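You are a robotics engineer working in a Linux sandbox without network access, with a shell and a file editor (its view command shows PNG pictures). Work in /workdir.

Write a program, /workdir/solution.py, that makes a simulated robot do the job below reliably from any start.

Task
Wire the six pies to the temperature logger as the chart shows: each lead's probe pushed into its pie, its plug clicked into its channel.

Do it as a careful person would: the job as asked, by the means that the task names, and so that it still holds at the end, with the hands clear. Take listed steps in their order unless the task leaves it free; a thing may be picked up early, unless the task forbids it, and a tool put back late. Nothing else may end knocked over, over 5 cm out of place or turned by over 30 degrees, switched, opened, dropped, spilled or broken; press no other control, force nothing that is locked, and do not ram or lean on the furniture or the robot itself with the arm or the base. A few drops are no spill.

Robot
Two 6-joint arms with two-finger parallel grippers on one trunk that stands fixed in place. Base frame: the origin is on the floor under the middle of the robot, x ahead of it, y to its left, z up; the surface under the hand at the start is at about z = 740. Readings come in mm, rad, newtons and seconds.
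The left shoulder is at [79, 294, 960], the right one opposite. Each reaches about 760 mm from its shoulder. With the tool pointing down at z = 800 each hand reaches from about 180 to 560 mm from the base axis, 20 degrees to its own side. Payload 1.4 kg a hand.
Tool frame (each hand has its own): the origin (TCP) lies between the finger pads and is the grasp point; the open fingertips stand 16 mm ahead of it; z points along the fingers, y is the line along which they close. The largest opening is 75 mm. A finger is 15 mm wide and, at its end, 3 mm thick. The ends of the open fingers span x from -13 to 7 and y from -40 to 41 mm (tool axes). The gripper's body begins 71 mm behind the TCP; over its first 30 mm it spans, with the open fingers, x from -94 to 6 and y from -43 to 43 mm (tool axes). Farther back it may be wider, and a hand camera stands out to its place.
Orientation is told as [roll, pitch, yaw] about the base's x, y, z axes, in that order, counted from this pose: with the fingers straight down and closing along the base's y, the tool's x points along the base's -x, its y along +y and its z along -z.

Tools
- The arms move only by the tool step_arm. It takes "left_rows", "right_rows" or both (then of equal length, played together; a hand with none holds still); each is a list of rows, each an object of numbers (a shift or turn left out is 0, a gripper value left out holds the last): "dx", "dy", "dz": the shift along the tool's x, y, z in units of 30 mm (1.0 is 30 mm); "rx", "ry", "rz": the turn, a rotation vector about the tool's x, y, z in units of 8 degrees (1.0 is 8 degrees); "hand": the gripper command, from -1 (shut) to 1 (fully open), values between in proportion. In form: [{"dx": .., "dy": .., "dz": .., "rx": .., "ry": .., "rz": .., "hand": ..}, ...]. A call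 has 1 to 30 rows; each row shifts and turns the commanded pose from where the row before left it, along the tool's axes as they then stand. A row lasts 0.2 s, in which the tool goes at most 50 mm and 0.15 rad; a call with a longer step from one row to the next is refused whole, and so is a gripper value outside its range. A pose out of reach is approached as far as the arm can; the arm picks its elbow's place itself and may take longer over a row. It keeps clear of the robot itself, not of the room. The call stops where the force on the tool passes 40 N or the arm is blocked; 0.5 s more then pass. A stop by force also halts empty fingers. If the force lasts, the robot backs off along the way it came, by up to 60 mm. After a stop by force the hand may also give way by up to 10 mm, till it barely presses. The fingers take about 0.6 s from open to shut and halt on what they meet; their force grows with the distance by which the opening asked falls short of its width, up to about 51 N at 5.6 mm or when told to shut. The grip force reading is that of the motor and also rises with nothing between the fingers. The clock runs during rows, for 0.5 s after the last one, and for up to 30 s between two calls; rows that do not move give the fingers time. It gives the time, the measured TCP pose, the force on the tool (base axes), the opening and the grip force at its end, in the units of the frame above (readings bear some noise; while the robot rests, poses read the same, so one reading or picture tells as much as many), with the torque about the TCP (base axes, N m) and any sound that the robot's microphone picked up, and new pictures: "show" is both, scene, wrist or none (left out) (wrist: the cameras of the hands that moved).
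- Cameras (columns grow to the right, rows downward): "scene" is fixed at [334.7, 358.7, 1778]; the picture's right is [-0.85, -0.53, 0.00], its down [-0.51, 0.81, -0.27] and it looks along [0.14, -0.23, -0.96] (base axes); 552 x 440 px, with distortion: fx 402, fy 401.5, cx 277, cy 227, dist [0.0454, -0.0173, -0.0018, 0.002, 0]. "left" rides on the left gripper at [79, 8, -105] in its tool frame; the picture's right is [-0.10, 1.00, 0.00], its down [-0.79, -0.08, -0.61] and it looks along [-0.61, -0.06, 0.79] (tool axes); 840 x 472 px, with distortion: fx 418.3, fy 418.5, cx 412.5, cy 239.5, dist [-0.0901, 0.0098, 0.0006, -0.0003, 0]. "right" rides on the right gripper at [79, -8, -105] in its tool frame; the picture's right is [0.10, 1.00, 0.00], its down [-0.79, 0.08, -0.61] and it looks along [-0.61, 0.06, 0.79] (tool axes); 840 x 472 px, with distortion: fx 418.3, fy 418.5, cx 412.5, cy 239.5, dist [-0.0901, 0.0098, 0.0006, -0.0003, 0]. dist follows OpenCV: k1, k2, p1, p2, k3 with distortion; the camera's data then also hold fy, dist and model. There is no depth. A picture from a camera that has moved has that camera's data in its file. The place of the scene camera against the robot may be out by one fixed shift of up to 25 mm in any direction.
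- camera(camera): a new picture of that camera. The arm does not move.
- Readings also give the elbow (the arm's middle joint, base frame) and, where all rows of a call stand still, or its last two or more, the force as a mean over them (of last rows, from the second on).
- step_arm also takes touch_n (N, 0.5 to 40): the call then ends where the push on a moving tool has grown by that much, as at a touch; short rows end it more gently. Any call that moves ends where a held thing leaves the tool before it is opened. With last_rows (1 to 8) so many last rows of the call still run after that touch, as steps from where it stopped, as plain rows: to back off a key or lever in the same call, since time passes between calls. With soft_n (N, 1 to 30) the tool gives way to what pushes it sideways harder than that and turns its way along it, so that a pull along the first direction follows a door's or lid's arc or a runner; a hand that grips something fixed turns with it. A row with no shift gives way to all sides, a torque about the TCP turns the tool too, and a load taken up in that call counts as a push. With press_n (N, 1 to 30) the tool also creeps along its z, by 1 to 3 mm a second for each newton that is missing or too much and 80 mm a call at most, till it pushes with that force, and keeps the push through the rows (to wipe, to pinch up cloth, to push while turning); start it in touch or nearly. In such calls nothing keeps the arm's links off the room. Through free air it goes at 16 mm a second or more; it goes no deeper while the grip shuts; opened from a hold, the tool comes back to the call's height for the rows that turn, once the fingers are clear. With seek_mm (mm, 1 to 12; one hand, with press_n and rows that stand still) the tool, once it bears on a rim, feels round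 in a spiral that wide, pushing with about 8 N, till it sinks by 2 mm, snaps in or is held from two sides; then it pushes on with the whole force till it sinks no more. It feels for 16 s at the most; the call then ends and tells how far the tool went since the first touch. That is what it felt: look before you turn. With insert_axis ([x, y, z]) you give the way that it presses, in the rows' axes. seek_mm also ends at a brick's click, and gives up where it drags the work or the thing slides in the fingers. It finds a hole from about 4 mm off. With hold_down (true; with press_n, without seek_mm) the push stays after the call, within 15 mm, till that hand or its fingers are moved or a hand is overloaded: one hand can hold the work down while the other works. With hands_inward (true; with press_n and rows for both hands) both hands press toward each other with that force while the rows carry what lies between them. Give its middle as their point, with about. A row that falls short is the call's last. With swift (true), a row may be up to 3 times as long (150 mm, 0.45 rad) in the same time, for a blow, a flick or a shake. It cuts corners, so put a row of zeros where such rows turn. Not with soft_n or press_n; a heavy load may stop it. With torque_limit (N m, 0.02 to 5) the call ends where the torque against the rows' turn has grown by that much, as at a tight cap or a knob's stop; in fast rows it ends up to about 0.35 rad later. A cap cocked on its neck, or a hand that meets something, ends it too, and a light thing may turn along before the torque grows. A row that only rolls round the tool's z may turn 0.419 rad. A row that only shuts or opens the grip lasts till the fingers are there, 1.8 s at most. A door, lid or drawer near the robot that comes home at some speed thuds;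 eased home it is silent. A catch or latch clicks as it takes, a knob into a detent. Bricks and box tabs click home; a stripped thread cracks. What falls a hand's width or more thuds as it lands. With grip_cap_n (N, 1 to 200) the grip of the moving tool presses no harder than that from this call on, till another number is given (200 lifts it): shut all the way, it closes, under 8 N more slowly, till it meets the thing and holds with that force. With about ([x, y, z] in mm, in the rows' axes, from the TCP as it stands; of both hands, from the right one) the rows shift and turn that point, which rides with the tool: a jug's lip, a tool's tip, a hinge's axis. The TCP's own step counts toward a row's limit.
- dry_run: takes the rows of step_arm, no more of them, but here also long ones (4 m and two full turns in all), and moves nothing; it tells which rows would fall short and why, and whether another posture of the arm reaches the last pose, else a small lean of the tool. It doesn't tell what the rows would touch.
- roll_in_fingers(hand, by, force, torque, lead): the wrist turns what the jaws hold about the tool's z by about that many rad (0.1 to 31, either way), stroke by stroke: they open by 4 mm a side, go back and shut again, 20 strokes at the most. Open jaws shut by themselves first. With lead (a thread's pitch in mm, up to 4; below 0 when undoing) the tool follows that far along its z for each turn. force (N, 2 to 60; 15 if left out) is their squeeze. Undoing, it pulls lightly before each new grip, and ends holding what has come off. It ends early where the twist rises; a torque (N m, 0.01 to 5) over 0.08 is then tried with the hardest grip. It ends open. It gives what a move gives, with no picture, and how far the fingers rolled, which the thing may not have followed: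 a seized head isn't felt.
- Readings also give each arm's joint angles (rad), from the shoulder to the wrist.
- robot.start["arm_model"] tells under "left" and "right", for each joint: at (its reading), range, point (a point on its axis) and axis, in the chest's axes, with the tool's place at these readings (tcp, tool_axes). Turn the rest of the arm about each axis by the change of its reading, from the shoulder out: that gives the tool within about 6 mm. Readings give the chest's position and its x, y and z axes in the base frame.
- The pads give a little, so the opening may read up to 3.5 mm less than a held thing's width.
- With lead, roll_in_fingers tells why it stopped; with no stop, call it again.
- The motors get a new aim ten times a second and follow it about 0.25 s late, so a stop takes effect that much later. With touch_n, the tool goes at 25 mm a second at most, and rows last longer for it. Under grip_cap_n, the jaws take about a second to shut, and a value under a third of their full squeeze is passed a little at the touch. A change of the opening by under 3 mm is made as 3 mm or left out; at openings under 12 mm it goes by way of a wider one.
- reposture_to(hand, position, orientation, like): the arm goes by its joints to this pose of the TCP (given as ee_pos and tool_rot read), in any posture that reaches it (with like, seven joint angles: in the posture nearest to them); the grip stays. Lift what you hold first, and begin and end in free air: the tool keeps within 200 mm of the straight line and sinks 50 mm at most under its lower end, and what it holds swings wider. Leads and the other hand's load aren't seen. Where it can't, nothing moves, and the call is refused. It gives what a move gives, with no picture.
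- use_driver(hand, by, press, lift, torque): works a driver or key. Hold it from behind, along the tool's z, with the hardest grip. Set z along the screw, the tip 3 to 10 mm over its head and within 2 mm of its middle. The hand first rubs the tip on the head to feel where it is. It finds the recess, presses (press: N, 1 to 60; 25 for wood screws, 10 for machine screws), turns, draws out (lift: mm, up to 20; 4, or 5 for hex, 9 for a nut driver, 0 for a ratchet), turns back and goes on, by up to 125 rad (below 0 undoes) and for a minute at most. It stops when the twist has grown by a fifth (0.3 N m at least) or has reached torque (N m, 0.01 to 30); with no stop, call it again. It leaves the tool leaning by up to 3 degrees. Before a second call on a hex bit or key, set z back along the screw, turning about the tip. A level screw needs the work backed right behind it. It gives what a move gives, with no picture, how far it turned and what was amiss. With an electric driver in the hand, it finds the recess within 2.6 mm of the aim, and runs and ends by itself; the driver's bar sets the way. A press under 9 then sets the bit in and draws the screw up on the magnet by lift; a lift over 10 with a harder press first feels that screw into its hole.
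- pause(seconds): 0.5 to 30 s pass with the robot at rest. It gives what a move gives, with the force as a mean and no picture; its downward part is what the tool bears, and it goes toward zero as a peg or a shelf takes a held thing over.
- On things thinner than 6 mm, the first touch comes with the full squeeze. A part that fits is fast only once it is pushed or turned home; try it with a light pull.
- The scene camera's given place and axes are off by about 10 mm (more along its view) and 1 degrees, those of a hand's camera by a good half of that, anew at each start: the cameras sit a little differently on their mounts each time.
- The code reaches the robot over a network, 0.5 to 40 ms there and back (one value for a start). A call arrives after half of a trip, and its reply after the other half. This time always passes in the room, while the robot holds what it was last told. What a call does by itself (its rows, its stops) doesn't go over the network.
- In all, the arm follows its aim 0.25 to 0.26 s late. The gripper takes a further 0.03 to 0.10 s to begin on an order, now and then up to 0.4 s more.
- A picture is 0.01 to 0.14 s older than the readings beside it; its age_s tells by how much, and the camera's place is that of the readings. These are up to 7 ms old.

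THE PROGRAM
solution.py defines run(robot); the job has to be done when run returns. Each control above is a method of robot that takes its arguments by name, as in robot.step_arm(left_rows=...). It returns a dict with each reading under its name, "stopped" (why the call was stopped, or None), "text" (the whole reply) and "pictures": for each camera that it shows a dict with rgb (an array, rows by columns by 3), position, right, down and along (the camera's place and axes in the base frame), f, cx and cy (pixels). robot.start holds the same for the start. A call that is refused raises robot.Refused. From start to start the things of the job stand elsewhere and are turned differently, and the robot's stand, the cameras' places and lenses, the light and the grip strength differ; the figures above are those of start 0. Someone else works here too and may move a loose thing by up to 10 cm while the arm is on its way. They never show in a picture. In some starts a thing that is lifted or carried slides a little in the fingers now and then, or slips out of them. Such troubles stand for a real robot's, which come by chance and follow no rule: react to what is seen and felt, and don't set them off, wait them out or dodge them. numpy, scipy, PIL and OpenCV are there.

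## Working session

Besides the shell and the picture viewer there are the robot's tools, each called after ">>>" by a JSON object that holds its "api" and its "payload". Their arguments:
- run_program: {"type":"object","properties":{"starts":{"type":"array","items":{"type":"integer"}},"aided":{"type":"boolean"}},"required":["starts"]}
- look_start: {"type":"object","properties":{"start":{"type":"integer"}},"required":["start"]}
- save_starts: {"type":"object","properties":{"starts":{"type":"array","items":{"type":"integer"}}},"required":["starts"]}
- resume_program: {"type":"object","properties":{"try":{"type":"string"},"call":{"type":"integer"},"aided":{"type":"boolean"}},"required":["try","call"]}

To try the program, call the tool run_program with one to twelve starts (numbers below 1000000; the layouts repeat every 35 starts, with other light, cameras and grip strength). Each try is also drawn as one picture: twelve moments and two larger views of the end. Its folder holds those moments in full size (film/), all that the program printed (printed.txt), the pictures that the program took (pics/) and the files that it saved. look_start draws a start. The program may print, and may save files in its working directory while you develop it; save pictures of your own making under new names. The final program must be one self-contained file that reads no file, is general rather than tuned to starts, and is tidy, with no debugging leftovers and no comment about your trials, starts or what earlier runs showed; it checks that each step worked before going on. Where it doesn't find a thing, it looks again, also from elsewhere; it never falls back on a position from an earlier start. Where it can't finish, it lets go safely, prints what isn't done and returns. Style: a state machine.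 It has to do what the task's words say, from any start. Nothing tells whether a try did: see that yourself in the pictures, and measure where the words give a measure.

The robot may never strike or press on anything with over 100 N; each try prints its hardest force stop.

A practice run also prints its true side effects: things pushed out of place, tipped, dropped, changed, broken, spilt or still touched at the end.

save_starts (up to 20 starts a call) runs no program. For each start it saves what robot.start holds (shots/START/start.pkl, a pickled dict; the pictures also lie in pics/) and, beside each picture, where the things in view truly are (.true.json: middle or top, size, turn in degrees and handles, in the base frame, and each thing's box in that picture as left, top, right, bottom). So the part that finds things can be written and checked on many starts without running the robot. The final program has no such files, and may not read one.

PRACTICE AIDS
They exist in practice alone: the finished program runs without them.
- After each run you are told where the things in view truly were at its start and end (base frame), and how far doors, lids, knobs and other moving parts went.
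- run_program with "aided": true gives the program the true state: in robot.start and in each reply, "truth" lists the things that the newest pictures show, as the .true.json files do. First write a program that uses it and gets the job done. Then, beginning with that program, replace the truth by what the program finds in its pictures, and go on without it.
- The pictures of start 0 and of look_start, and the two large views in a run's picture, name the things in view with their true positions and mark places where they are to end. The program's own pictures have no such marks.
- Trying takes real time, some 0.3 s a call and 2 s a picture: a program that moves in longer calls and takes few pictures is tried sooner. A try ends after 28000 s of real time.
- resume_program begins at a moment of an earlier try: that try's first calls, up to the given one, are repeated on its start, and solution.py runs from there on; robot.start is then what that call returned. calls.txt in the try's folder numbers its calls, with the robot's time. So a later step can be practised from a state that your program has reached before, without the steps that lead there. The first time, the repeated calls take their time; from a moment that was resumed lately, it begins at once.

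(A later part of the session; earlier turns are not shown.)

```bash
cd /workdir; cat dev/p4_survey.py
```

```text
# ---------------------------------------------------------------- survey

def home_pose(arm):
    return np.array([270.0, arm.side * 350, 950]), leaning(0, 0)


def go_home(rig, *arms):
    rig.drive({arm: arm.path([home_pose(arm)]) for arm in arms or rig.arms})
    for arm in arms or rig.arms:
        if not arm.in_step:
            arm.get_in_step()


def nearest_in_reach(arm, p, R, toward):
    """The first pose with some room to the joints' limits on the way from (p, R) to another pose."""
    share = np.linspace(0, 1, 11)[:, None]
    ps, Rs = p + share * (toward[0] - p), R @ rot(share * rotvec(R.T @ toward[1]))
    good = arm.room(ps, Rs) > .04
    k = np.argmax(good) if good.any() else -1
    return ps[k], Rs[k]


def viewpoint(arm, target, distance, yaw, tilt, ahead=0.0):
    """A pose near the one whose camera sees target from this far, some degrees above its fingertips."""
    R = leaning(yaw, tilt)
    camera = arm.mount[0]
    sight = about_y(ahead) @ unit(FINGERTIP * [1, 0, 1] - camera)
    p = target - R @ (camera + distance * sight)
    radial = heading(target - arm.base)
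    easy = arm.base * [1, 1, 0] + about_z(radial) @ [340, 0, min(p[2], 930)]
    return nearest_in_reach(arm, p, R, (easy, leaning(radial, max(tilt, 15))))


def measure_hands(rig):
    """Find where each camera sits by its fingertips, seen against the table at several openings."""
    for shift, opening in ((0, 75), (25, 45), (50, 75), (-25, 45), (75, 60), (-50, 75), (100, 45)):
        arms = [arm for arm in rig.arms if len(arm.fingertips) < 6]
        if not arms:
            return
        poses = {arm: (home_pose(arm)[0] + [abs(shift) + 30, arm.side * shift, -30], leaning(0, 0)) for arm in arms}
        rig.drive({arm: arm.path([pose]) for arm, pose in poses.items()}, opening)
        for arm in arms:
            arm.measure_fingertips(arm.look())
    if min(len(arm.fingertips) for arm in rig.arms) < 3:
        raise Trouble("the fingertips are not seen")


def holes_from_here(arm, kind, middle, half, adjust=lambda view: None):
    """Places of the holes seen with the fingers open and shut, which hide different parts of the picture."""
    z = PIE_Z if kind == "pie" else SOCKET_Z
    found = []
    for opening in (0, FULL_OPENING) if arm.width < 30 else (FULL_OPENING, 0):
        if abs(arm.width - opening) > 5:
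            arm.stay(opening=opening)
        view = arm.look()
        adjust(view)
        pixels = find_holes(view, kind, middle, half)
        for point in view.on_plane(pixels, z) if len(pixels) else []:
            if all(norm(point - other) > 4 for other in found):
                found.append(point)
        yield np.reshape(found, (-1, 3))


def pattern_pose(model, found, middle, reach, tolerance):
    """(x, y, yaw) of a pattern of six holes if all of them are among those found."""
    pairs = match_pattern(model + np.r_[middle[:2], 0], found, reach, .45, tolerance)
    if len(pairs) < 6:
        return None
    points = found[[pairs[k] for k in range(6)]]
    centre = points.mean(0)
    factor = np.vdot(model @ [1, 1j, 0], (points - centre) @ [1, 1j, 0]) / np.sum(model ** 2)
    return np.r_[centre[:2], np.degrees(np.angle(factor))] if abs(abs(factor) - 1) < .17 else None


def find_tin(rig):
    for x, y in ((340, 30), (270, 30), (410, 30), (340, 120), (340, -60), (420, 120), (260, -60)):
        arm = rig.left if y > 0 else rig.right
        if abs(rig.other(arm).pose[0][1]) < 280:
            go_home(rig, rig.other(arm))
        arm.move(viewpoint(arm, np.array([x, y, PIE_Z]), 320, 0, 0, ahead=3))
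        for found in holes_from_here(arm, "pie", (350, 30), (220, 300)):
            rig.tin = pattern_pose(PIE_GRID, found, (350, 30), 300, 10)
            if rig.tin is not None:
                return arm
    raise Trouble("the tin is not found")


def find_logger(rig, arm):
    rig.logger = rig.tin + [150, 0, 0]
    guess = np.r_[rig.logger[:2], PIE_Z]

    def adjust(view):
        pixels = find_holes(view, "pie", rig.tin, (130, 160))
        if len(pixels) >= 4:
            pairs = match_pattern(rig.holes[:6], view.on_plane(pixels, PIE_Z), 38, .15, 7)
            if len(pairs) >= 4:
                rig.fit_view(view, rig.holes[list(pairs)], pixels[list(pairs.values())])

    for dy, yaw, distance, ahead in ((0, -10, 290, -5), (30, -25, 270, 0), (-30, 0, 260, 4), (0, -35, 240, 6)):
        arm.move(viewpoint(arm, guess + [0, dy, 0], distance, arm.side * yaw, 0, ahead))
        for found in holes_from_here(arm, "socket", guess, (100, 200), adjust):
            pose = pattern_pose(SOCKET_ROW, found, guess, 130, 3.5)
            if pose is not None:
                rig.logger = pose
                return
    raise Trouble("the logger is not found")


def calibrate_arm(rig, arm):
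    """Look at tin and logger from postures like those of the work."""
    tin, logger = np.r_[rig.tin[:2], PIE_Z], np.r_[rig.logger[:2], SOCKET_Z]
    between = (2 * tin + logger) / 3
    radial = heading(between - arm.base)
    s = arm.side
    looks = [(between, 300, -s * 10, 0, 3), (between, 270, radial, 10, 5), (tin, 270, -s * 5, -12, 6),
             (tin, 260, radial - s * 40, 5, 8), (between + [0, s * 130, 0], 290, s * 10, 0, 0),
             (between, 270, -s * 85, 15, 8), (between, 280, radial - s * 25, 45, 16), (tin, 230, radial, 35, 10),
             (logger, 220, radial + s * 10, 35, 5), (between, 290, s * 15, 30, 12)]
    for number, look in enumerate(looks):
        arm.move(viewpoint(arm, *look), opening=0)
        view = arm.look()
        if len(rig.identify_holes(view, *((60, .18) if len(arm.sightings) < 2 else (25, .1)))) >= 4:
            arm.sightings.append(view)
            rig.calibrate()
    if len(arm.sightings) < 5:
        raise Trouble("the %s camera does not see enough of the holes" % arm.name)


class Top:
    """The top of the tin or of the logger, with the look by which it is found again if it is moved."""

    STEP = 1.5
    #           kind, first hole, pattern, height, outline, how far a hole may be from where it is expected
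    SHAPES = {"tin": ("pie", 0, PIE_GRID, PIE_Z, (-96, 81, -128, 128), 11.0),
              "logger": ("socket", 6, SOCKET_ROW, SOCKET_Z, (-34, 62, -127, 127), 7.0)}

    def __init__(self, rig, name, views):
        self.rig, self.name = rig, name
        self.kind, self.first, self.pattern, self.z, self.outline, self.tolerance = self.SHAPES[name]
        detail, weight = np.moveaxis([self.patch(view, self.detail(view), self.pose, 0) for view in views], 1, 0)
        self.look = np.float32(detail.sum(0) / (weight.sum(0) + .5))

    @property
    def pose(self):
        return getattr(self.rig, self.name)

    def detail(self, view):
        """The picture's brightness or, for the tin, warmth; and where the hand leaves it in view."""
        red, green, blue = cv2.split(np.log(view.rgb + np.float32(15)))
        return np.dstack([green if self.name == "logger" else red - blue, 1 - silhouette(view, own_hand(view))])

    def patch(self, view, detail, pose, margin):
        """The contrasts on the top as it would be at a pose, and their weights."""
        x0, x1, y0, y1 = self.outline + margin * np.array([-1, 1, -1, 1])
        values, seen = view.sample(placed(plane_grid(x0, x1, y0, y1, 0, self.STEP), pose, self.z), detail)
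        level, weight = values[..., 0], values[..., 1] * seen
        blur = lambda sigma: cv2.GaussianBlur(level * weight, (0, 0), sigma) / (cv2.GaussianBlur(weight, (0, 0), sigma) + 1e-3)
        return np.tanh(3 * (blur(1) - blur(7 if self.name == "logger" else 22))) * weight, weight

    def match(self, view, reach=114):
        """The pose at which the view shows the top best, and by how much that beats its present pose."""
        detail, turns, scores = self.detail(view), np.arange(-24, 25, 3), []
        overlap = lambda a, b: cv2.matchTemplate(a, b, cv2.TM_CCORR)
        for degrees in turns:
            new, weight = self.patch(view, detail, self.pose + [0, 0, degrees], reach)
            energy = overlap(new ** 2, np.ones_like(self.look)) * (overlap(weight, self.look ** 2) + .3 * np.sum(self.look ** 2))
            scores.append(overlap(new, self.look) / np.sqrt(np.maximum(energy, 1)))
        scores, middle = np.array(scores), int(reach / self.STEP)
        k, i, j = np.unravel_index(scores.argmax(), scores.shape)
        pose = self.pose + [0, 0, turns[k]]
        pose[:2] = placed(np.array([i - middle, j - middle, 0]) * self.STEP, pose, 0)[:2]
        here = scores[len(turns) // 2, middle - 1:middle + 2, middle - 1:middle + 2].max()
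        H.log("match", self.name, pose - self.pose, f"{scores.max():.2f} here {here:.2f}")  # dev
        return pose, scores.max(), scores.max() - here

    def holes_seen(self, view, pose):
        """{index in the pattern: place} of the free holes that the view shows near where they are at a pose."""
        pixels = find_holes(view, self.kind, pose, (100, 130))
        if not len(pixels):
            return {}
        free = [k for k in range(6) if self.first + k not in self.rig.standing]
        offsets = view.on_plane(pixels, self.z) - placed(self.pattern, pose, self.z)[free, None]
        nearest = {k: row[norm(row).argmin()] for k, row in zip(free, offsets) if norm(row).min() < self.tolerance}
        return {k: placed(self.pattern[k], pose, self.z) + offset for k, offset in nearest.items()}

    def fitted(self, pose, seen):
        """The pose, corrected by holes that were seen."""
        indices, places = list(seen), np.reshape(list(seen.values()), (-1, 3))
        misfit = lambda x: np.r_[(placed(self.pattern[indices], pose + x, self.z) - places).ravel() / .5, x / [6, 6, 1.5]]
        return pose + least_squares(misfit, np.zeros(3), loss="soft_l1").x

    def track(self, view):
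        """Take note if the view shows that the top has been moved; whether it shows the top at all."""
        pose, seen = self.pose, self.holes_seen(view, self.pose)
        if len(seen) < (2 if self.name == "logger" else 4):
            found, score, gain = self.match(view)
            if score > .42 and gain > .12:
                pose, seen = found, self.holes_seen(view, found)
            elif not seen and score - gain < .3:
                return False
        pose = self.fitted(pose, seen)
        if norm(placed(self.pattern, pose, 0) - placed(self.pattern, self.pose, 0)).max() > 5:
            H.log("MOVED", self.name, pose - self.pose, list(seen))  # dev
            setattr(self.rig, self.name, pose)
        return True

    def sight(self, view, index):
        """Where a hole is by this view's reckoning, even if only its neighbours show; None if they do not."""
        seen, k = self.holes_seen(view, self.pose), index - self.first
        holes = placed(self.pattern, self.pose, self.z)
        H.log("holes", index, {self.first + j: (place - holes[j])[:2].round(1).tolist() for j, place in seen.items()})  # dev
        while k in seen or len(seen) > 1:
            fitted, points, pixels = copy.copy(view), holes[list(seen)], view.project(list(seen.values()))
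            if self.rig.fit_view(fitted, points, pixels, (2.5, .7)) < 1.5:
                return view.pos + view.R @ ((holes[k] - fitted.pos) @ fitted.R)
            del seen[max(seen, key=lambda j: norm(seen[j] - holes[j]))]
        return None


def look_over(rig):
    """Look at tin and logger from above, to find them again if they have been moved."""
    arm = rig.left if rig.tin[1] > 0 else rig.right
    for top in rig.tops:
        arm.move(viewpoint(arm, np.r_[top.pose[:2], top.z], 320, -10 * arm.side, 0, ahead=8), opening=0)
        top.track(arm.look())
    go_home(rig, arm)


def survey(rig):
    go_home(rig)
    measure_hands(rig)
    first = find_tin(rig)
    find_logger(rig, first)
    for arm in (first, rig.other(first)):
        calibrate_arm(rig, arm)
        go_home(rig, arm)
    views = rig.left.sightings + rig.right.sightings
    rig.tops = Top(rig, "tin", views), Top(rig, "logger", views)
    for arm in rig.arms:
        arm.sightings = []
```

```bash
cd /workdir; cat dev/p5_pick.py dev/p6_pivot.py
```

```text
# ---------------------------------------------------------------- finding and picking up an end

GRIP = np.array([-.4, 0, 16 - BODY_RADIUS])      # where the axis of a held end passes between the pads
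LIGHT_GRIP, FULL_GRIP = 3, 200
RELEASE_OPENING = 22
SEEMS_FARTHER = 2.5                              # by how much blur makes a held end look too far from the camera


def holding(arm):
    return 8.5 < arm.width < 13.5


def hand_points(width):
    """Points all over a gripper and its camera, in the tool frame."""
    parts = hand_parts(width) + [box_corners((58, -25, -130), (100, 25, -90))]
    share = np.linspace(0, .5, 4)[:, None, None, None]
    points = np.vstack([(share * part[:, None] + (1 - share) * part[None]).reshape(-1, 3) for part in parts])
    return points[np.unique(np.round(points / 4), axis=0, return_index=True)[1]]


def hand_clearance(rig, p, R, opening):
    return rig.clearance(p[..., None, :] + hand_points(opening) @ inverse(R)).min(-1)


def ends_in_view(rig, arm, colour, kinds, middle, half):
    furniture = [placed(box_corners(low, high), pose, 0) for pose, low, high in rig.boxes()]
    view = arm.look()
    ends = lying_ends(Sight(view, colour, furniture + own_hand(view)), kinds, middle, half)
    H.log("ends", colour, *[f"| {e.kind} {e.middle} {heading(-e.axis):.0f} q{e.quality:.2f} s{e.score:.2f} l{e.lead:.2f} f{e.filled:.2f} {e.sure}" for e in ends])  # dev
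    H.draw(view, ends, "ends", sc=1)  # dev
    return ends


def seek(rig, arm, colour, kinds, hint):
    """Look the table over, beginning at hint, for an end of the first of the kinds that still lie on it."""
    places = [np.array([x, rig.tin[1] + arm.side * y, AXIS_Z]) for x, y in
              ((370, 220), (380, 340), (490, 270), (270, 280), (470, 420), (300, 420), (250, 180), (540, 180))]
    places.sort(key=lambda place: norm(place - hint) + 1e3 * (norm(place - hint) < 60))
    doubtful = []
    for place in [hint] + places:
        arm.move(viewpoint(arm, place, 330, 0, 0, ahead=3), opening=FULL_OPENING)
        ends = ends_in_view(rig, arm, colour, kinds, place, (200, 250))
        for end in sorted(ends, key=lambda end: end.kind != kinds[0])[:2]:
            if end.kind == kinds[0] or not end.sure:
                arm.move(viewpoint(arm, end.middle, 270, np.clip(heading(-end.axis), -60, 60), 0, ahead=9))
                for close in ends_in_view(rig, arm, colour, kinds, end.middle, (75, 75)):
                    if close.kind == kinds[0] and close.score > .7:
                        alike = [other for other in doubtful if norm(other.tip - close.tip) < 12]
                        if close.sure or len(alike) > 1:
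                            return close
                        doubtful.append(close)
    if not doubtful:
        raise Trouble("the %s %s is not found" % (colour, kinds[0]))
    return max(doubtful, key=lambda end: end.score + end.lead)


def grasp_pose(end, tilt, roll, height=0.0, aside=0.0):
    R = rot(np.multiply.outer(np.radians(roll), end.axis)) @ leaning(heading(-end.axis), tilt)
    return end.grip + R @ ([0, aside, -height] - GRIP), R


def plan_grasp(rig, arm, end):
    """Tilt and roll with which the hand reaches a lying end clear of tin and logger; None if there are none."""
    leans = np.array(list(itertools.product((0, 8, 16, 24, -10), (0, 7, -7, 14, -14, 20, -20))), float)
    tilt, roll = leans.T
    room = np.minimum(*(arm.room(*grasp_pose(end, tilt, roll, height)) for height in (-8, 50)))
    gap = hand_clearance(rig, *grasp_pose(end, tilt, roll), 22)
    cost = np.abs(roll) + .4 * np.abs(tilt) + 5 * np.maximum(0, 5 - gap) + 200 * np.maximum(0, .1 - room) + 1e3 * (room < .01)
    for k in np.argsort(cost)[:12]:
        H.log("grasp plan", leans[k], f"gap {gap[k]:.0f} room {room[k]:.2f} cost {cost[k]:.0f}")  # dev
        if cost[k] < 100 and arm.reaches(*(grasp_pose(end, *leans[k], height) for height in (50, -12))):
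            return leans[k]
    return None


def refit(view, colour, end, spans, table=TABLE_Z):
    """A lying end as a new picture shows it on a table at this height, and that picture's Sight."""
    sight = Sight(view, colour, own_hand(view))
    lying = end.kind, view.on_plane(view.project(end.middle), table + BODY_RADIUS), heading(end.axis)
    place = level_end(*lying)
    found = sight.refine(place, sight.search(place, spans)[0], np.full(3, 9.0))
    if found.quality < .82:
        place = pitched_end(*lying, view.pos)
        pitched = sight.refine(place, sight.search(place, spans + (2,))[0], np.full(4, 9.0))
        H.log(f"level q{found.quality:.2f} pitched {-pitched.axis[2] * 57:.0f} q{pitched.quality:.2f}")  # dev
        if pitched.axis[2] < -.12 and pitched.quality > found.quality + .04:
            found = pitched
    H.log("refit", found.middle - end.middle, f"{heading(-found.axis):.1f} q{found.quality:.2f} seen{found.seen:.2f}")  # dev
    H.draw(view, [found], "refit", 100)  # dev
    if found.quality < .25:
        raise Trouble("the %s %s has moved" % (colour, end.kind))
    return found, sight


def bare_beside(sight, end):
    """How far the table is bare on either side of the place where a lying end is gripped."""
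    across, reaches = np.arange(7.5, 19), []
    for sign in (-1, 1):
        points = end.grip + np.arange(-5, 8)[:, None, None] * end.axis + sign * across[:, None] * np.cross(end.axis, UP)
        points[..., 2] = TABLE_Z + 3
        clutter = sight.view.sample(points, (1 - sight.bare) * sight.shown)[0].mean(0)
        reaches.append(across[np.argmax(np.r_[clutter[:-1] > .3, True])])
    return np.array(reaches)


def in_hand(view, colour, held, spans, spread, trust=0.0, known=None):
    """The held end, in the tool frame, as its hand's camera shows it.

    Its size tells its distance only roughly, so that gets the given trust. For the rest the end
    keeps its expected distance or, if a known direction is given, its expected place along that."""
    view = in_tool_frame(view)
    sight, place = Sight(view, colour, own_hand(view)), near_held(held)
    found = sight.refine(place, sight.search(place, spans)[0], np.array(spread))
    H.draw(view, [found], "hand", 100)  # dev
    if not holding(view) or found.quality < .2:
        raise Trouble("the %s %s is not in the fingers" % (colour, held.kind))
    ray = unit(found.tip - view.pos)
    known = ray if known is None else known
    farther = (found.grip - held.grip) @ known / (ray @ known)
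    found.front = found.front - ray * ((1 - trust) * farther + trust * SEEMS_FARTHER)
    H.log("in hand", found.grip, f"swing {swing_of(found):.1f} skew {found.axis[1] * 57:.1f} farther {farther:.1f} q{found.quality:.2f} seen{found.seen:.2f} w{view.width} needle {sight.needle(found, 17, 30):.2f}")  # dev
    return found


def lower_to_table(arm, p, R, depths):
    """Go down along the fingers past a pose until they bear on the table; its height by the arm's reckoning."""
    for depth in depths:
        arm.nudge(p + depth * R[:, 2], R, free=depth < 0)
        if depth > 0 and arm.pose[0][2] - p[2] + depth > 2 and arm.force[2] > 1.5:
            break
    p, R = arm.pose
    return p[2] + np.min(np.vstack(hand_parts(arm.width)[:2]) @ R[2])


def approach(rig, arm, colour, end):
    """Bring the hand over a lying end; the end, the hand's lean, and how far the table is bare beside it."""
    lean = plan_grasp(rig, arm, end)
    if lean is None:
        raise Trouble("the %s %s lies where the hand cannot take it" % (colour, end.kind))
    p, R = grasp_pose(end, *lean, 50)
    arm.move((np.r_[p[:2], max(p[2], arm.pose[0][2] - 25)], R), (p + 14 * end.axis, R), opening=34)
    end, sight = refit(arm.look(), colour, end, (8, 8, 2))
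    return end, lean, bare_beside(sight, end)


def pick(arm, colour, end, lean, bare):
    """Take a lying end by the rear of its body; the end in the tool frame."""
    gaps = np.clip(bare - 5, 4.5, 11)
    gaps = np.maximum(gaps, np.minimum(bare - 5, 20 - gaps[::-1]))
    aside, slack = (gaps[1] - gaps[0]) / 2, np.clip(gaps.min() - 7, 1.5, 3)
    over = lambda height: grasp_pose(end, *lean, height, aside)
    lifted = lambda: end.grip[2] - end.middle[2] + end.raised
    H.log("landing", bare, gaps)  # dev
    arm.move(over(14), step=15, opening=max(gaps.sum(), 14))
    end = refit(arm.look(), colour, end, (3, 3, 1))[0]
    arm.nudge(*over(9))
    depths = (-3, 3, 7, 11)
    for again in (True, True, False):
        table = lower_to_table(arm, *over(-lifted()), depths)
        end = refit(arm.look(), colour, end, (4, 4, 1), table)[0]
        p, R = arm.pose
        miss = (end.grip - p) @ R - GRIP + [0, aside, 0]
        H.log("at table", miss, f"table {table:.1f} lifted {lifted():.1f}")  # dev
        if not again or lifted() > 3 or abs(miss[0]) < 1.5 and abs(miss[1]) < slack + 1:
            break
        arm.nudge(*over(2 + max(miss[2], 0)), free=False)
        depths = (3, 7)
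    if lifted() > 3:
        arm.settle(*over(0), tolerance=1.2, rounds=2)
    p, R = arm.pose
    arm.stay(opening=0, grip_cap_n=FULL_GRIP)
    H.log("gripped", arm.width)  # dev
    if not holding(arm):
        raise Trouble("the fingers did not close on the %s %s alone" % (colour, end.kind))
    arm.move(over(20), nearest_in_reach(arm, p + 90 * UP, R, home_pose(arm)), step=20)
    axis = unit(end.axis @ R * [1, 0, 1])
    held = End(end.kind, (end.grip - p) @ R * [1, 0, 1] + GRIP_TO_FRONT[end.kind] * axis, axis)
    return in_hand(arm.look(), colour, held, (6, 0, 1, 0, 1), (9, 2, 2, .5, 2), known=unit(np.cross(axis, [0, 1, 0])))


def set_down(rig, arm, held, near):
    """Lay the held end on open table near a place, letting it swing level about its tip in a light grip."""
    spots = near * [1, 1, 0] + np.array([[x, arm.side * y, TABLE_Z] for x in range(-60, 121, 30) for y in range(-60, 121, 30)])
    cost = norm(spots - near) + 4 * np.maximum(75 - rig.clearance(spots), 0) + 4 * np.maximum(rig.tin[0] - 30 - spots[:, 0], 0)
    spot = spots[cost.argmin()]
    tilts = np.clip(swing_of(held) - 90, -15, 0) + np.arange(0, 41, 10)
    Rs = leaning(heading(spot - arm.base) / 2, tilts)
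    k = np.argmax(np.minimum(arm.room(spot + 90 * UP, Rs), arm.room(spot, Rs)) > .04)
    R, level = Rs[k], swung(held, 90 + tilts[k])
    tip = spot + R @ (level.tip - level.grip)
    p = tip - R @ held.tip
    above = nearest_in_reach(arm, np.r_[p[:2], 900], R, home_pose(arm))
    arm.move(above, (np.r_[p[:2], max(p[2], TABLE_Z + 16) + 20], R))
    arm.stay(opening=0, grip_cap_n=LIGHT_GRIP)
    for share in np.linspace(0, 1, 6):
        end = swung(held, swing_of(held) + share * (swing_of(level) - swing_of(held)))
        p = tip - R @ end.tip
        arm.nudge(np.r_[p[:2], max(p[2], TABLE_Z + 16)], R, free=False)
        if arm.force[2] > 9:
            break
    arm.relax()
    arm.stay(2, opening=RELEASE_OPENING)
    arm.move((arm.pose[0] + 30 * UP, R), above, step=25)


# ---------------------------------------------------------------- swinging an end in the fingers
#
# An end is picked up crosswise to the fingers, but it goes in upright. The other hand's
# fingertip swings it in a light grip; its swing is the angle from the fingers to its pin.

PUSHING_EDGE = np.array([6.0, 0, 5])     # the point of the shut fingers that bears on the pin
LEVER = 8.0                              # how far ahead of the body it bears
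FACING = 50                              # the swing at which the pin lies flat on those fingers


def swing_of(held):
    return np.degrees(np.arctan2(held.axis[..., 0], held.axis[..., 2]))


def swung(held, swing):
    axis = about_y(swing) @ UP
    return End(held.kind, held.grip + GRIP_TO_FRONT[held.kind] * axis, axis)


def pusher_pose(holder, meeting, held, swing, lead=0.0, back=0.0):
    """Pose of the other hand whose fingers hold the pin at a swing; lead is added along its push."""
    push, along = about_y(FACING) @ [-1, 0, 0], np.array([0.0, holder.side, 0])
    R = np.c_[push, np.cross(along, push), along]
    contact = swung(held, swing).front + about_y(swing) @ [PIN_RADIUS[held.kind] - lead, 0, LEVER]
    return meeting[0] + meeting[1] @ (contact - R @ (PUSHING_EDGE + [0, 0, back])), meeting[1] @ R


def plan_meeting(rig, holder, held, tether):
    """A pose of the holding hand, beside the tin, at which both arms have room and the lead stays slack."""
    pusher, s = rig.other(holder), holder.side
    options = np.array(list(itertools.product((-10, -50, 30), (190, 160, 130, 90), (35, 45, 25), (20, 10, 30))), float)
    dx, dy, yaw, tilt = options.T
    p = np.c_[rig.tin[0] + dx, rig.tin[1] + s * dy, np.full(len(dx), 935)]
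    R = rot(np.radians(-20 * s) * about_z(-s * yaw)[..., 0]) @ leaning(-s * yaw, tilt)
    room = holder.room(p, R)
    for swing, lead, back in ((120, 0, 80), (120, 0, 0), (25, 20, 0)):
        room = np.minimum(room, pusher.room(*pusher_pose(holder, (p, R), held, swing, lead, back)))
    cost = np.abs(options - options[0]) @ [3e-4, 4e-4, 6e-4, 6e-4] - np.minimum(room, .2)
    if tether is not None:
        cost += .003 * np.maximum(norm(p - tether) - 290, 0)
    best = cost.argmin()
    H.log("meeting", options[best], f"room {room[best]:.2f}")  # dev
    return p[best], R[best]


def watch(holder, colour, held, shift, least, most):
    """The held end as the other hand's camera sees it, within shift of its place and between two swings."""
    view = holder.rig.other(holder).look()
    p, R = holder.pose
    view.pos, view.R = (view.pos - p) @ R, R.T @ view.R
    sight, place = Sight(view, colour, back=13), near_held(swung(held, (least + most) / 2))
    x = 2 * sight.search(lambda x: place(2 * x), (shift // 2, shift // 2, 0, int(most - least) // 8 + 1, 0))[0]
    x = x + sight.search(lambda dx: place(x + dx), (2, 2, 0, 3, 0))[0]
    found = sight.refine(place, x, np.array([20, 20, .5, 50, .3]))
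    H.log("watch", found.grip, f"swing {swing_of(found):.1f} q{found.quality:.2f} seen{found.seen:.2f} w{holder.width}")  # dev
    H.draw(view, [found], "watch", 90, 1)  # dev
    if found.quality < .25 or not holding(holder):
        raise Trouble("the held %s %s is not seen from the side" % (colour, held.kind))
    return found


def loosen(arm):
    for _ in range(3):
        arm.stay(opening=0, grip_cap_n=LIGHT_GRIP)
        if arm.squeeze < 13:
            return
        arm.stay(2, opening=0, grip_cap_n=FULL_GRIP)
    raise Trouble("the grip does not loosen")


def meet(rig, holder, held, tether):
    """Bring the held end and the other hand's shut fingers near each other."""
    pusher = rig.other(holder)
    meeting = plan_meeting(rig, holder, held, tether)
    p, R = holder.pose
    raised = nearest_in_reach(holder, np.r_[p[:2], max(p[2], 890)], R, meeting)
    waiting = pusher_pose(holder, meeting, held, 120, back=130)
    rig.drive({holder: holder.path([raised, meeting]),
               pusher: pusher.path([nearest_in_reach(pusher, *waiting, pusher_pose(holder, meeting, held, 120))])}, 0)


def pivot(rig, holder, colour, held, least, wanted, most):
    """Swing the held end toward wanted, till it is under most; the end in the tool frame."""
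    pusher, meeting = rig.other(holder), holder.pose
    swing = swing_of(held)
    pose = lambda end, swing, lead=0, back=0: pusher_pose(holder, meeting, end, swing, lead, back)
    pusher.move(pose(held, swing + 30, back=50), pose(held, swing + 30), step=25)
    seen = first = watch(holder, colour, held, 8, swing - 28, swing + 14)
    swing, lead = swing_of(seen), 7.0
    for _ in range(3):
        pusher.nudge(*pose(first, swing + 8))
        loosen(holder)
        for _ in range(8):
            aim = max(wanted, swing - 35, least + .35 * (swing - least))
            pusher.nudge(*pose(first, aim, lead), free=False)
            seen = watch(holder, colour, seen, 4, aim - 22, swing + 4)
            swing = swing_of(seen)
            lever = ((pusher.pose[0] + pusher.pose[1] @ PUSHING_EDGE - holder.pose[0]) @ holder.pose[1] - seen.front) @ seen.axis  # dev
            H.log(f"aim {aim:.0f} lead {lead:.1f} lever {lever:.1f} slid", seen.grip - first.grip, pusher.force, holder.squeeze)  # dev
            if swing < min(wanted + 5, most):
                break
            lead += np.clip(.6 * np.radians(swing - aim) * GRIP_TO_FRONT[held.kind], -7, 6)
        holder.stay(opening=0, grip_cap_n=FULL_GRIP)
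        pusher.nudge(*pose(first, swing + 25), free=False)
        seen = watch(holder, colour, seen, 4, swing - 8, swing + 12)
        swing = swing_of(seen)
        if swing < most + 1.5:
            break
    slid = (seen.grip - first.grip) * [1, 0, 1]
    return swung(End(held.kind, held.front + slid, held.axis), swing)


def part(rig, holder):
    """Take the other hand away from the held end and home."""
    pusher = rig.other(holder)
    p, R = pusher.pose
    pusher.move(nearest_in_reach(pusher, p - 70 * R[:, 2] + 15 * UP, R, home_pose(pusher)), home_pose(pusher))
```

```bash
cd /workdir; cat dev/p7_insert.py dev/p8_job.py; cat dev/harness.py
```

```text
# ---------------------------------------------------------------- putting an end into its hole

FEELING_FORCE = {"plug": 5.0, "probe": 4.0}
TESTING_FORCE = {"plug": 10.0, "probe": 5.0}
ENTERED = {"plug": 7.5, "probe": 9.0}    # how deep a tip in its hole reads at the least under the testing force
HELD_BY_CATCH = {"plug": 9.0, "probe": 16.0}     # and how deep at the catch


def upright_pose(held, tip, yaw):
    """Pose of the hand that holds an end upright with its tip at a point."""
    R = leaning(yaw, swing_of(held))
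    R = rot(np.cross(turn(R, held.axis), -UP)) @ R
    return tip - turn(R, held.tip), R


def stances(rig, arm, held, index):
    """Compass directions of the hand over a hole, and their merit: 1 with ample room, 0 or less with none."""
    hole, offsets = rig.holes[index], np.arange(-40, 41, 10)
    yaws = heading(hole - arm.base) + offsets
    over = lambda height: upright_pose(held, hole + height * UP, yaws)
    depth = PIN_LENGTH[held.kind]
    room = np.minimum(arm.room(*over(25)), arm.room(*over(-depth - 12)))
    gap = hand_clearance(rig, *over(-depth), RELEASE_OPENING)
    return yaws, np.minimum(np.minimum((room - .02) / .07, (gap + 8) / 16), 1) - .005 * np.abs(offsets)


def plan_swing(rig, arm, held, index):
    """The least swing that will do for a hole, the one that suits it best, and the largest."""
    swings = np.arange(24, 56, 3)
    merit = stances(rig, arm, swung(held, swings[:, None]), index)[1].max(1)
    padded = np.r_[merit[0], merit, -.5]
    best = np.argmax(np.minimum(padded[:-2], merit) + np.minimum(padded[2:], merit) - .012 * np.abs(swings - 31))
    good = (merit > min(.5, merit[best] - .15)) & (swings <= max(42, swings[best] + 3))
    H.log("swings", merit.round(1).tolist(), swings[best], swings[good].max())  # dev
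    return min(swings[good].min(), swings[best] - 6), swings[best], swings[good].max() + 2


def choose_stance(rig, arm, held, index):
    hole = rig.holes[index]
    yaws, merit = stances(rig, arm, held, index)
    for k in np.argsort(-merit):
        H.log("stance", f"yaw {yaws[k]:.0f} merit {merit[k]:.2f}")  # dev
        heights = 26, -PIN_LENGTH[held.kind] - 15
        if merit[k] > -.3 and arm.reaches(*(upright_pose(held, hole + height * UP, yaws[k]) for height in heights)):
            return yaws[k]
    raise Trouble("the hand has no room over the hole")


def hover(rig, arm, colour, held, index):
    """Bring the held end upright over its hole, wherever that stands now; the end and the hand's direction."""
    top, moved = rig.tops[index // 6], True
    for _ in range(4):
        hole, yaw = rig.holes[index], choose_stance(rig, arm, held, index)
        over = lambda height: nearest_in_reach(arm, *upright_pose(held, hole + height * UP, yaw),
                                               upright_pose(swung(held, 55), hole + height * UP, yaw))
        arm.move(over(80), over(50), over(26))
        view = arm.look()
        held = in_hand(view, colour, held, (6, 3, 1, 0, 1), (4, 2.5, 2, .7, 2), trust=.5)
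        if top.sight(view, index) is not None or not moved:
            return held, yaw
        arm.move(over(80), viewpoint(arm, np.r_[top.pose[:2], top.z], 290, yaw, 15, ahead=14))
        if not top.track(arm.look()):
            raise Trouble("the %s is not where it was" % top.name)
        moved = norm(rig.holes[index] - hole) > 5
    raise Trouble("the %s keeps moving" % top.name)


def tip_depth(arm, held, hole):
    return hole[2] - held.carried(*arm.pose).tip[2]


def sinks(arm, held, hole):
    """Whether the tip goes on down under a firmer push, as only one in its hole does."""
    before = tip_depth(arm, held, hole)
    for _ in range(2):
        p, R = arm.read_pose
        arm.press((p - 2.5 * UP, R), [-TESTING_FORCE[held.kind] * UP] * 3, held.tip)
        depth = tip_depth(arm, held, hole)
        H.log("sink", f"{depth:.1f}", arm.read_pose[0] - p, arm.force)  # dev
        if arm.rig.snapped or depth > ENTERED[held.kind] - 2 * (depth - before > 3.5):
            return True
    return False


def stir(arm, held, hole, widest):
    """Lean the tip lightly on the surface and push it round in a widening circle; whether it finds the hole."""
    down, pose, tested = -FEELING_FORCE[held.kind] * UP, arm.read_pose, 2.0
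    for radii in np.linspace(1.0, widest, 16).reshape(2, 8):
        arm.press(pose, np.vstack([down + radii[:, None] * about_z(np.arange(0, 360, 45))[..., 0], down]), held.tip)
        depth = tip_depth(arm, held, hole)
        H.log("stir", f"{depth:.1f}", arm.read_pose[0] - pose[0], arm.force)  # dev
        if depth > tested:
            if sinks(arm, held, hole):
                return True
            tested = depth + 1.5
    return False


def enter(rig, arm, colour, held, index, yaw):
    """Bring the tip of the held end into its hole; the end in the tool frame, and where the hole is."""
    hole, surface = rig.holes[index], None
    over = lambda height: upright_pose(held, hole + height * UP, yaw)
    for ahead, widest in ((0, 3.4), (0, 3.4), (2.5, 3.8), (-2.5, 3.8), (0, 5)):
        arm.nudge(*over(13), free=surface is None)
        view = arm.look()
        held = in_hand(view, colour, held, (3, 1, 0, 0, 0), (3, 2, 1, .3, 1), trust=.15)
        hole = rig.tops[index // 6].sight(view, index)
        hole = rig.holes[index] if hole is None else hole
        H.draw(view, [held.carried(*arm.pose)], "aim", 90, 2, [hole])  # dev
        if surface is not None:
            ray = unit(hole - view.pos)
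            hole = hole + ray * np.clip(surface - hole[2], -4, 4) / ray[2] + ahead * unit(ray * [1, 1, 0])
        arm.nudge(*over(4))
        if norm((held.carried(*arm.pose).tip - hole)[:2]) > 1.5:
            arm.nudge(*over(3))
        arm.nudge(*over(-3), free=False)
        H.log("touch", held.carried(*arm.pose).tip - hole, arm.force)  # dev
        if tip_depth(arm, held, hole) > -5 and stir(arm, held, hole, widest):
            return held, hole
        surface = held.carried(*arm.pose).tip[2] + 1
        H.draw(arm.look(), [held.carried(*arm.pose)], "miss", 90, 2, [hole])  # dev
        arm.nudge(arm.pose[0] + 8 * UP, arm.pose[1], free=False)
    raise Trouble("the tip does not find its hole")


def push_home(rig, arm, held, hole):
    """Push an entered end straight down, harder and harder, until it snaps in; whether it did."""
    p, R = arm.read_pose

    def press(force, ahead):
        reply = arm.press((np.r_[p[:2], arm.read_pose[0][2] - ahead], R), [-force * UP] * 3, held.tip)
        H.log("press", force, f"depth {tip_depth(arm, held, hole):.1f}", arm.read_pose[0] - p, arm.force, reply["stopped"], rig.snapped)  # dev
        return reply

    if held.kind == "probe":
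        press(4, 6)
    for force in range(8 if held.kind == "probe" else 12, 33, 4):
        if rig.snapped or press(force, 2)["stopped"] or rig.snapped:
            break
        askew = norm((arm.read_pose[0] - p)[:2]) > 5
        if askew or force >= 16 and tip_depth(arm, held, hole) < HELD_BY_CATCH[held.kind]:
            break
    if force > 16:
        press(force / 2, 0)
    press(4, 0)
    press(0, 0)
    return rig.snapped


def withdraw(arm):
    """Open the fingers and draw them back from what stands between them."""
    arm.stay(2, opening=RELEASE_OPENING)
    p, R = arm.pose
    back = -unit(R[:, 2] * [1, 1, 0])
    p = p - 18 * R[:, 2]
    arm.move((p, R), nearest_in_reach(arm, p + 30 * back + 25 * UP, R, (p, R)), step=15)


def rise(arm, height=930):
    """Take the hand up, clear of the standing ends and their leads."""
    p, R = arm.pose
    if p[2] < height - 15:
        arm.move(nearest_in_reach(arm, np.r_[p[:2], height], R, home_pose(arm)))


# ---------------------------------------------------------------- the job

# The chart: each lead's colour, its pie and its channel.
CHART = {"blue": ("A", 5), "black": ("B", 2), "purple": ("C", 6), "red": ("D", 3), "green": ("E", 1), "white": ("F", 4)}
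# The leads that are laid out on either side of the tin, from the tin outward.
LEADS = {"left": ("green", "blue", "red"), "right": ("black", "white", "purple")}


class Task:
    """One end to be put into its hole."""

    def __init__(self, arm, colour, kind):
        self.arm, self.colour, self.kind = arm, colour, kind
        pie, channel = CHART[colour]
        self.hole = "ABCDEF".index(pie) if kind == "probe" else 5 + channel
        self.partner = None                  # the lead's other end
        self.done = self.postponed = False
        self.failures = 0

    def __str__(self):
        return "the %s %s" % (self.colour, self.kind)


class Job:
    """The state machine. Each state is a method that returns the name of the next one."""

    TRIES = 3

    def __init__(self, robot):
        self.rig = Rig(robot)
        self.tasks = []
        self.state = "survey"
        self.task = self.arm = self.end = self.held = self.landing = self.yaw = self.hole = None

    def run(self):
        while self.state:
            H.state(self)  # dev
            try:
                self.state = getattr(self, self.state)()
            except (Trouble, self.rig.robot.Refused) as trouble:
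                print("%s: %s" % (self.state, trouble))
                H.log("TROUBLE", trouble)  # dev
                self.state = {"survey": "finish", "recover": "retreat", "retreat": "choose"}.get(self.state, "recover")

    def survey(self):
        rig = self.rig
        survey(rig)
        across = np.r_[PIE_GRID[:, 1], SOCKET_ROW[:, 1]]
        for arm in sorted(rig.arms, key=lambda arm: arm.side * rig.tin[1]):
            for colour in LEADS[arm.name]:
                probe, plug = Task(arm, colour, "probe"), Task(arm, colour, "plug")
                probe.partner, plug.partner = plug, probe
                self.tasks += sorted((probe, plug), key=lambda task: -arm.side * across[task.hole])
        return "choose"

    def choose(self):
        waiting = [task for task in self.tasks if not task.done and task.failures < self.TRIES]
        if not waiting:
            return "finish"
        self.task = min(waiting, key=lambda task: (task.failures // 2, task.postponed))
        if self.arm not in (None, self.task.arm):
            go_home(self.rig, self.arm)
        self.arm, self.held = self.task.arm, None
        return "seek"

    def seek(self):
        task, arm = self.task, self.arm
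        out = min(230 + 75 * LEADS[arm.name].index(task.colour), 280 if task.partner.done else 400)
        hint = np.array([380, self.rig.tin[1] + arm.side * out, AXIS_Z])
        kinds = (task.kind,) if task.partner.done else (task.kind, task.partner.kind)
        self.end = seek(self.rig, arm, task.colour, kinds, hint)
        return "approach"

    def approach(self):
        self.end, *self.landing = approach(self.rig, self.arm, self.task.colour, self.end)
        return "pick"

    def pick(self):
        self.held = pick(self.arm, self.task.colour, self.end, *self.landing)
        return "swing"

    def swing(self):
        rig, arm, task = self.rig, self.arm, self.task
        swings = plan_swing(rig, arm, self.held, task.hole)
        meet(rig, arm, self.held, rig.holes[task.partner.hole] + 42 * UP if task.partner.done else None)
        self.held = pivot(rig, arm, task.colour, self.held, *swings)
        part(rig, arm)
        return "hover"

    def hover(self):
        self.held, self.yaw = hover(self.rig, self.arm, self.task.colour, self.held, self.task.hole)
        return "enter"

    def enter(self):
        self.rig.snapped = False
        self.held, self.hole = enter(self.rig, self.arm, self.task.colour, self.held, self.task.hole, self.yaw)
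        return "push"

    def push(self):
        if not push_home(self.rig, self.arm, self.held, self.hole):
            raise Trouble("%s does not snap in" % self.task)
        return "release"

    def release(self):
        self.task.done, self.held = True, None
        self.rig.standing.add(self.task.hole)
        withdraw(self.arm)
        H.draw(self.arm.look(), [], "left", sc=1)  # dev
        rise(self.arm)
        return "choose"

    def recover(self):
        """Lay down what the hand holds."""
        rig, arm = self.rig, self.arm
        self.task.failures += 1
        H.draw(arm.look(), [], "trouble", sc=1)  # dev
        arm.relax()
        if abs(rig.other(arm).pose[0][1] - home_pose(rig.other(arm))[0][1]) > 40:
            part(rig, arm)
        if self.held is not None and holding(arm):
            arm.stay(opening=0, grip_cap_n=FULL_GRIP)
            arm.nudge(arm.pose[0] + 35 * UP, arm.pose[1], free=False)
            rise(arm)
            set_down(rig, arm, self.held, self.end.grip)
        return "retreat"

    def retreat(self):
        """Take both hands home, open, and see whether tin and logger are still in their places."""
        rig, arm = self.rig, self.arm
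        arm.relax()
        arm.stay(2, opening=max(arm.width, RELEASE_OPENING))
        rise(arm)
        go_home(rig)
        look_over(rig)
        return "choose"

    def finish(self):
        go_home(self.rig)
        for task in self.tasks:
            if not task.done:
                print("not done: %s" % task)


def run(robot):
    robot = H.wrap(robot)  # dev
    Job(robot).run()
# development only: logging proxy + checkpoints
import pickle, time, glob, os, json
import numpy as np
np.set_printoptions(precision=1,suppress=True,linewidth=200)
class Proxy:
    def __init__(s,robot):
        s.__dict__['r']=robot; s.start=robot.start; s.Refused=robot.Refused; s.n=0; s.t=robot.start['t']; s.last=robot.start; s.truth={}; s.npic=0
        s.note(robot.start)
    def note(s,o):
        for t in o.get('truth',[]): s.truth[t['name']]=t
    def __getstate__(s): return dict(n=s.n,t=s.t,truth=s.truth,npic=s.npic)
    def __setstate__(s,d): s.__dict__.update(d)
    def __getattr__(s,name):
        if name.startswith('_') or name=='r': raise AttributeError(name)
        def f(**k):
            o=getattr(s.r,name)(**k); s.n+=1; s.note(o)
            if 't' in o: s.t=o['t']; s.last=o
            with open('trace.txt','a') as fh:
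                extra=[l for l in o['text'].split('\n') if not l.startswith(('left','right','chest','t:'))]
                kk={a:(len(b) if a.endswith('rows') else b) for a,b in k.items()}
                hs=[h for h in('left','right') if h+'_rows' in k and h+'_ee_pos' in o]
                print(s.n,s.t,name,kk,*[f"{o[h+'_ee_pos']} F{o[h+'_force']} w{o[h+'_width']} g{o[h+'_gripper_force']}" for h in hs],*extra if name!='camera' else [],file=fh)
            return o
        return f
ROBOT=None
def log(*a):
    with open('log.txt','a') as fh: print(f'[{ROBOT.n} {ROBOT.t:.0f}]',*a,file=fh)
def wrap(robot):
    global ROBOT; ROBOT=Proxy(robot); return ROBOT
def save(obj,tag):
    os.makedirs('ck',exist_ok=True)
    for a in getattr(obj,'rig',obj).arms:
        for v in a.sightings: v.rgb=np.zeros((1,1,3),np.uint8)
    pickle.dump(obj,open(f'ck/{ROBOT.n}_{tag}.pkl','wb')); log('checkpoint',tag)
def load(path,robot):
    global ROBOT
    obj=pickle.load(open(glob.glob('/workdir/runs/'+path)[0],'rb'))
    p=obj.robot if hasattr(obj,'robot') else obj.rig.robot
    p.__dict__['r']=robot; p.start=robot.start; p.Refused=robot.Refused; p.last=robot.start; ROBOT=p
    return obj
def draw(view,ends,name=None,crop=None,sc=2,pts=()):
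    import cv2, core
    im=(255*(view.rgb[...,::-1]/255.)**.7).astype(np.uint8)
    im=cv2.resize(im,None,fx=sc,fy=sc,interpolation=cv2.INTER_CUBIC)
    P=lambda p:tuple(np.round((view.project(p)+.5)*sc*8-4).astype(int).tolist())
    for e,col in zip(ends,[(0,255,255),(255,0,255),(255,255,0),(0,0,255)]*3):
        L=core.BODY_LENGTH[e.kind]
        for s,t in [(0,5.5),(0,-5.5),(-L,5.5),(-L,-5.5),(-L/2,5.5),(-L/2,-5.5),(0,0),(core.PIN_LENGTH[e.kind],0)]:
            cv2.circle(im,P(e.strip(view,np.array(float(s)),np.array(float(t)))),12,col,-1,cv2.LINE_AA,3)
    for p in pts: cv2.circle(im,P(p),12,(0,255,0),-1,cv2.LINE_AA,3)
    if crop:
        c=(view.project(ends[0].front if len(ends) else pts[0])*sc).astype(int); h=crop*sc
        im=cv2.copyMakeBorder(im,h,h,h,h,0); c=np.clip(c,0,np.array(view.rgb.shape[1::-1])*sc); im=im[c[1]:c[1]+2*h,c[0]:c[0]+2*h]
    if name: os.makedirs('dbg',exist_ok=True); cv2.imwrite(f'dbg/{ROBOT.n:04d}_{name}.png',im)
    return im

def seen(view):
    import copy
    v=copy.copy(view); del v.rgb; v.arm=view.arm.name; v.mount=view.arm.camera_mount; v.n=ROBOT.n; v.tag=TAG
    v.truth=ROBOT.last.get('truth'); v.tin,v.logger=view.arm.rig.tin,view.arm.rig.logger
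    with open('views.pkl','ab') as fh: pickle.dump(v,fh)
TAG=''
def truth_end(colour,kind):
    t=ROBOT.truth.get(f'{colour} {kind}')
    return t and (t['centre'],t.get('yaw',0)+90,t.get('tilt'))

def record(name,item):
    with open(name+'.pkl','ab') as fh: pickle.dump((ROBOT.n,item),fh)
def records(path):
    with open(path,'rb') as fh:
        while True:
            try: yield pickle.load(fh)
            except EOFError: return
STOP=None
def state(job):
    global TAG
    t=job.task; TAG=f"{t.colour}_{t.kind}_{job.state}" if t and job.state!='choose' else job.state
    tr=t and ROBOT.truth.get(f'{t.colour} {t.kind}')
    log('STATE',TAG,f'cpu{time.process_time():.0f}',*((tr['centre'],tr.get('tilt')) if tr and job.state in('choose','approach','recover') else ()))
    if job.state!='survey':
        os.makedirs('ck',exist_ok=True); pickle.dump(job,open(f'ck/{ROBOT.n}_{TAG}.pkl','wb'))
    if STOP and STOP(job): job.state='finish'
```

```bash
cd /workdir; ls runs | tail -8; grep -h "STATE\|TROUBLE\|RESYNC\|MOVED" runs/024_start1/log.txt | grep -v "_approach\|_pick\|_release" | cut -c1-150 | head -80
```

```text
023_start2
023_start3
024_start0
024_start1
024_start2
024_start3
024_start5
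024_start8
[0 0] STATE survey cpu1
[65 64] STATE choose cpu5
[65 64] STATE black_probe_seek cpu5
[82 77] STATE black_probe_swing cpu7
[97 96] STATE black_probe_hover cpu8
[100 98] STATE black_probe_enter cpu8
[116 116] STATE black_probe_push cpu8
[119 119] RESYNC right None [30.6 31.6 39.3]
[123 124] RESYNC right None [-24.3 -28.2 -30. ]
[125 125] STATE choose cpu8 [369.0, 57.0, 798.0] 0
[125 125] STATE black_plug_seek cpu8
[141 139] STATE black_plug_swing cpu10
[156 159] STATE black_plug_hover cpu11
[156 159] TROUBLE the hand has no room over the hole
[156 159] STATE black_plug_recover cpu11 [312.0, -123.0, 916.0] 22
[171 177] STATE black_plug_retreat cpu11
[181 187] STATE choose cpu11 [335.0, -150.0, 746.0] 90
[181 187] STATE black_plug_seek cpu11
[200 203] STATE black_plug_swing cpu13
[217 223] STATE black_plug_hover cpu14
[220 226] STATE black_plug_enter cpu14
[234 241] RESYNC right None [32.6 32.7 58.3]
[234 241] STATE black_plug_push cpu14
[235 243] RESYNC right None [38.  39.4 70.3]
[238 246] RESYNC right stopped in row 1 (right hand): the force on the tool passed its limit at 85 N (the readings are from after the stop); the comma
[241 248] STATE choose cpu14 [472.0, 124.0, 807.0] 1
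[241 248] STATE white_probe_seek cpu14
[257 265] STATE white_probe_swing cpu16
[272 284] STATE white_probe_hover cpu17
[275 286] STATE white_probe_enter cpu17
[283 296] STATE white_probe_push cpu18
[286 300] RESYNC right None [20.4 28.1 34.8]
[287 301] RESYNC right None [33.8 40.6 24.7]
[290 304] RESYNC right stopped in row 2 (right hand): the force on the tool passed its limit at 114 N (the readings are from after the stop); the comm
[293 307] STATE choose cpu18 [283.0, -21.0, 798.0] 0
[293 307] STATE white_plug_seek cpu18
[315 324] TROUBLE the fingers did not close on the white plug alone
[315 324] STATE white_plug_recover cpu20 [236.0, -181.0, 746.0] 90
[317 325] STATE white_plug_retreat cpu20
[327 336] STATE choose cpu21 [236.0, -181.0, 746.0] 90
[327 336] STATE white_plug_seek cpu21
[351 356] TROUBLE the fingers did not close on the white plug alone
[351 356] STATE white_plug_recover cpu24 [237.0, -181.0, 746.0] 90
[353 357] STATE white_plug_retreat cpu24
[362 368] STATE choose cpu24 [237.0, -181.0, 746.0] 90
```

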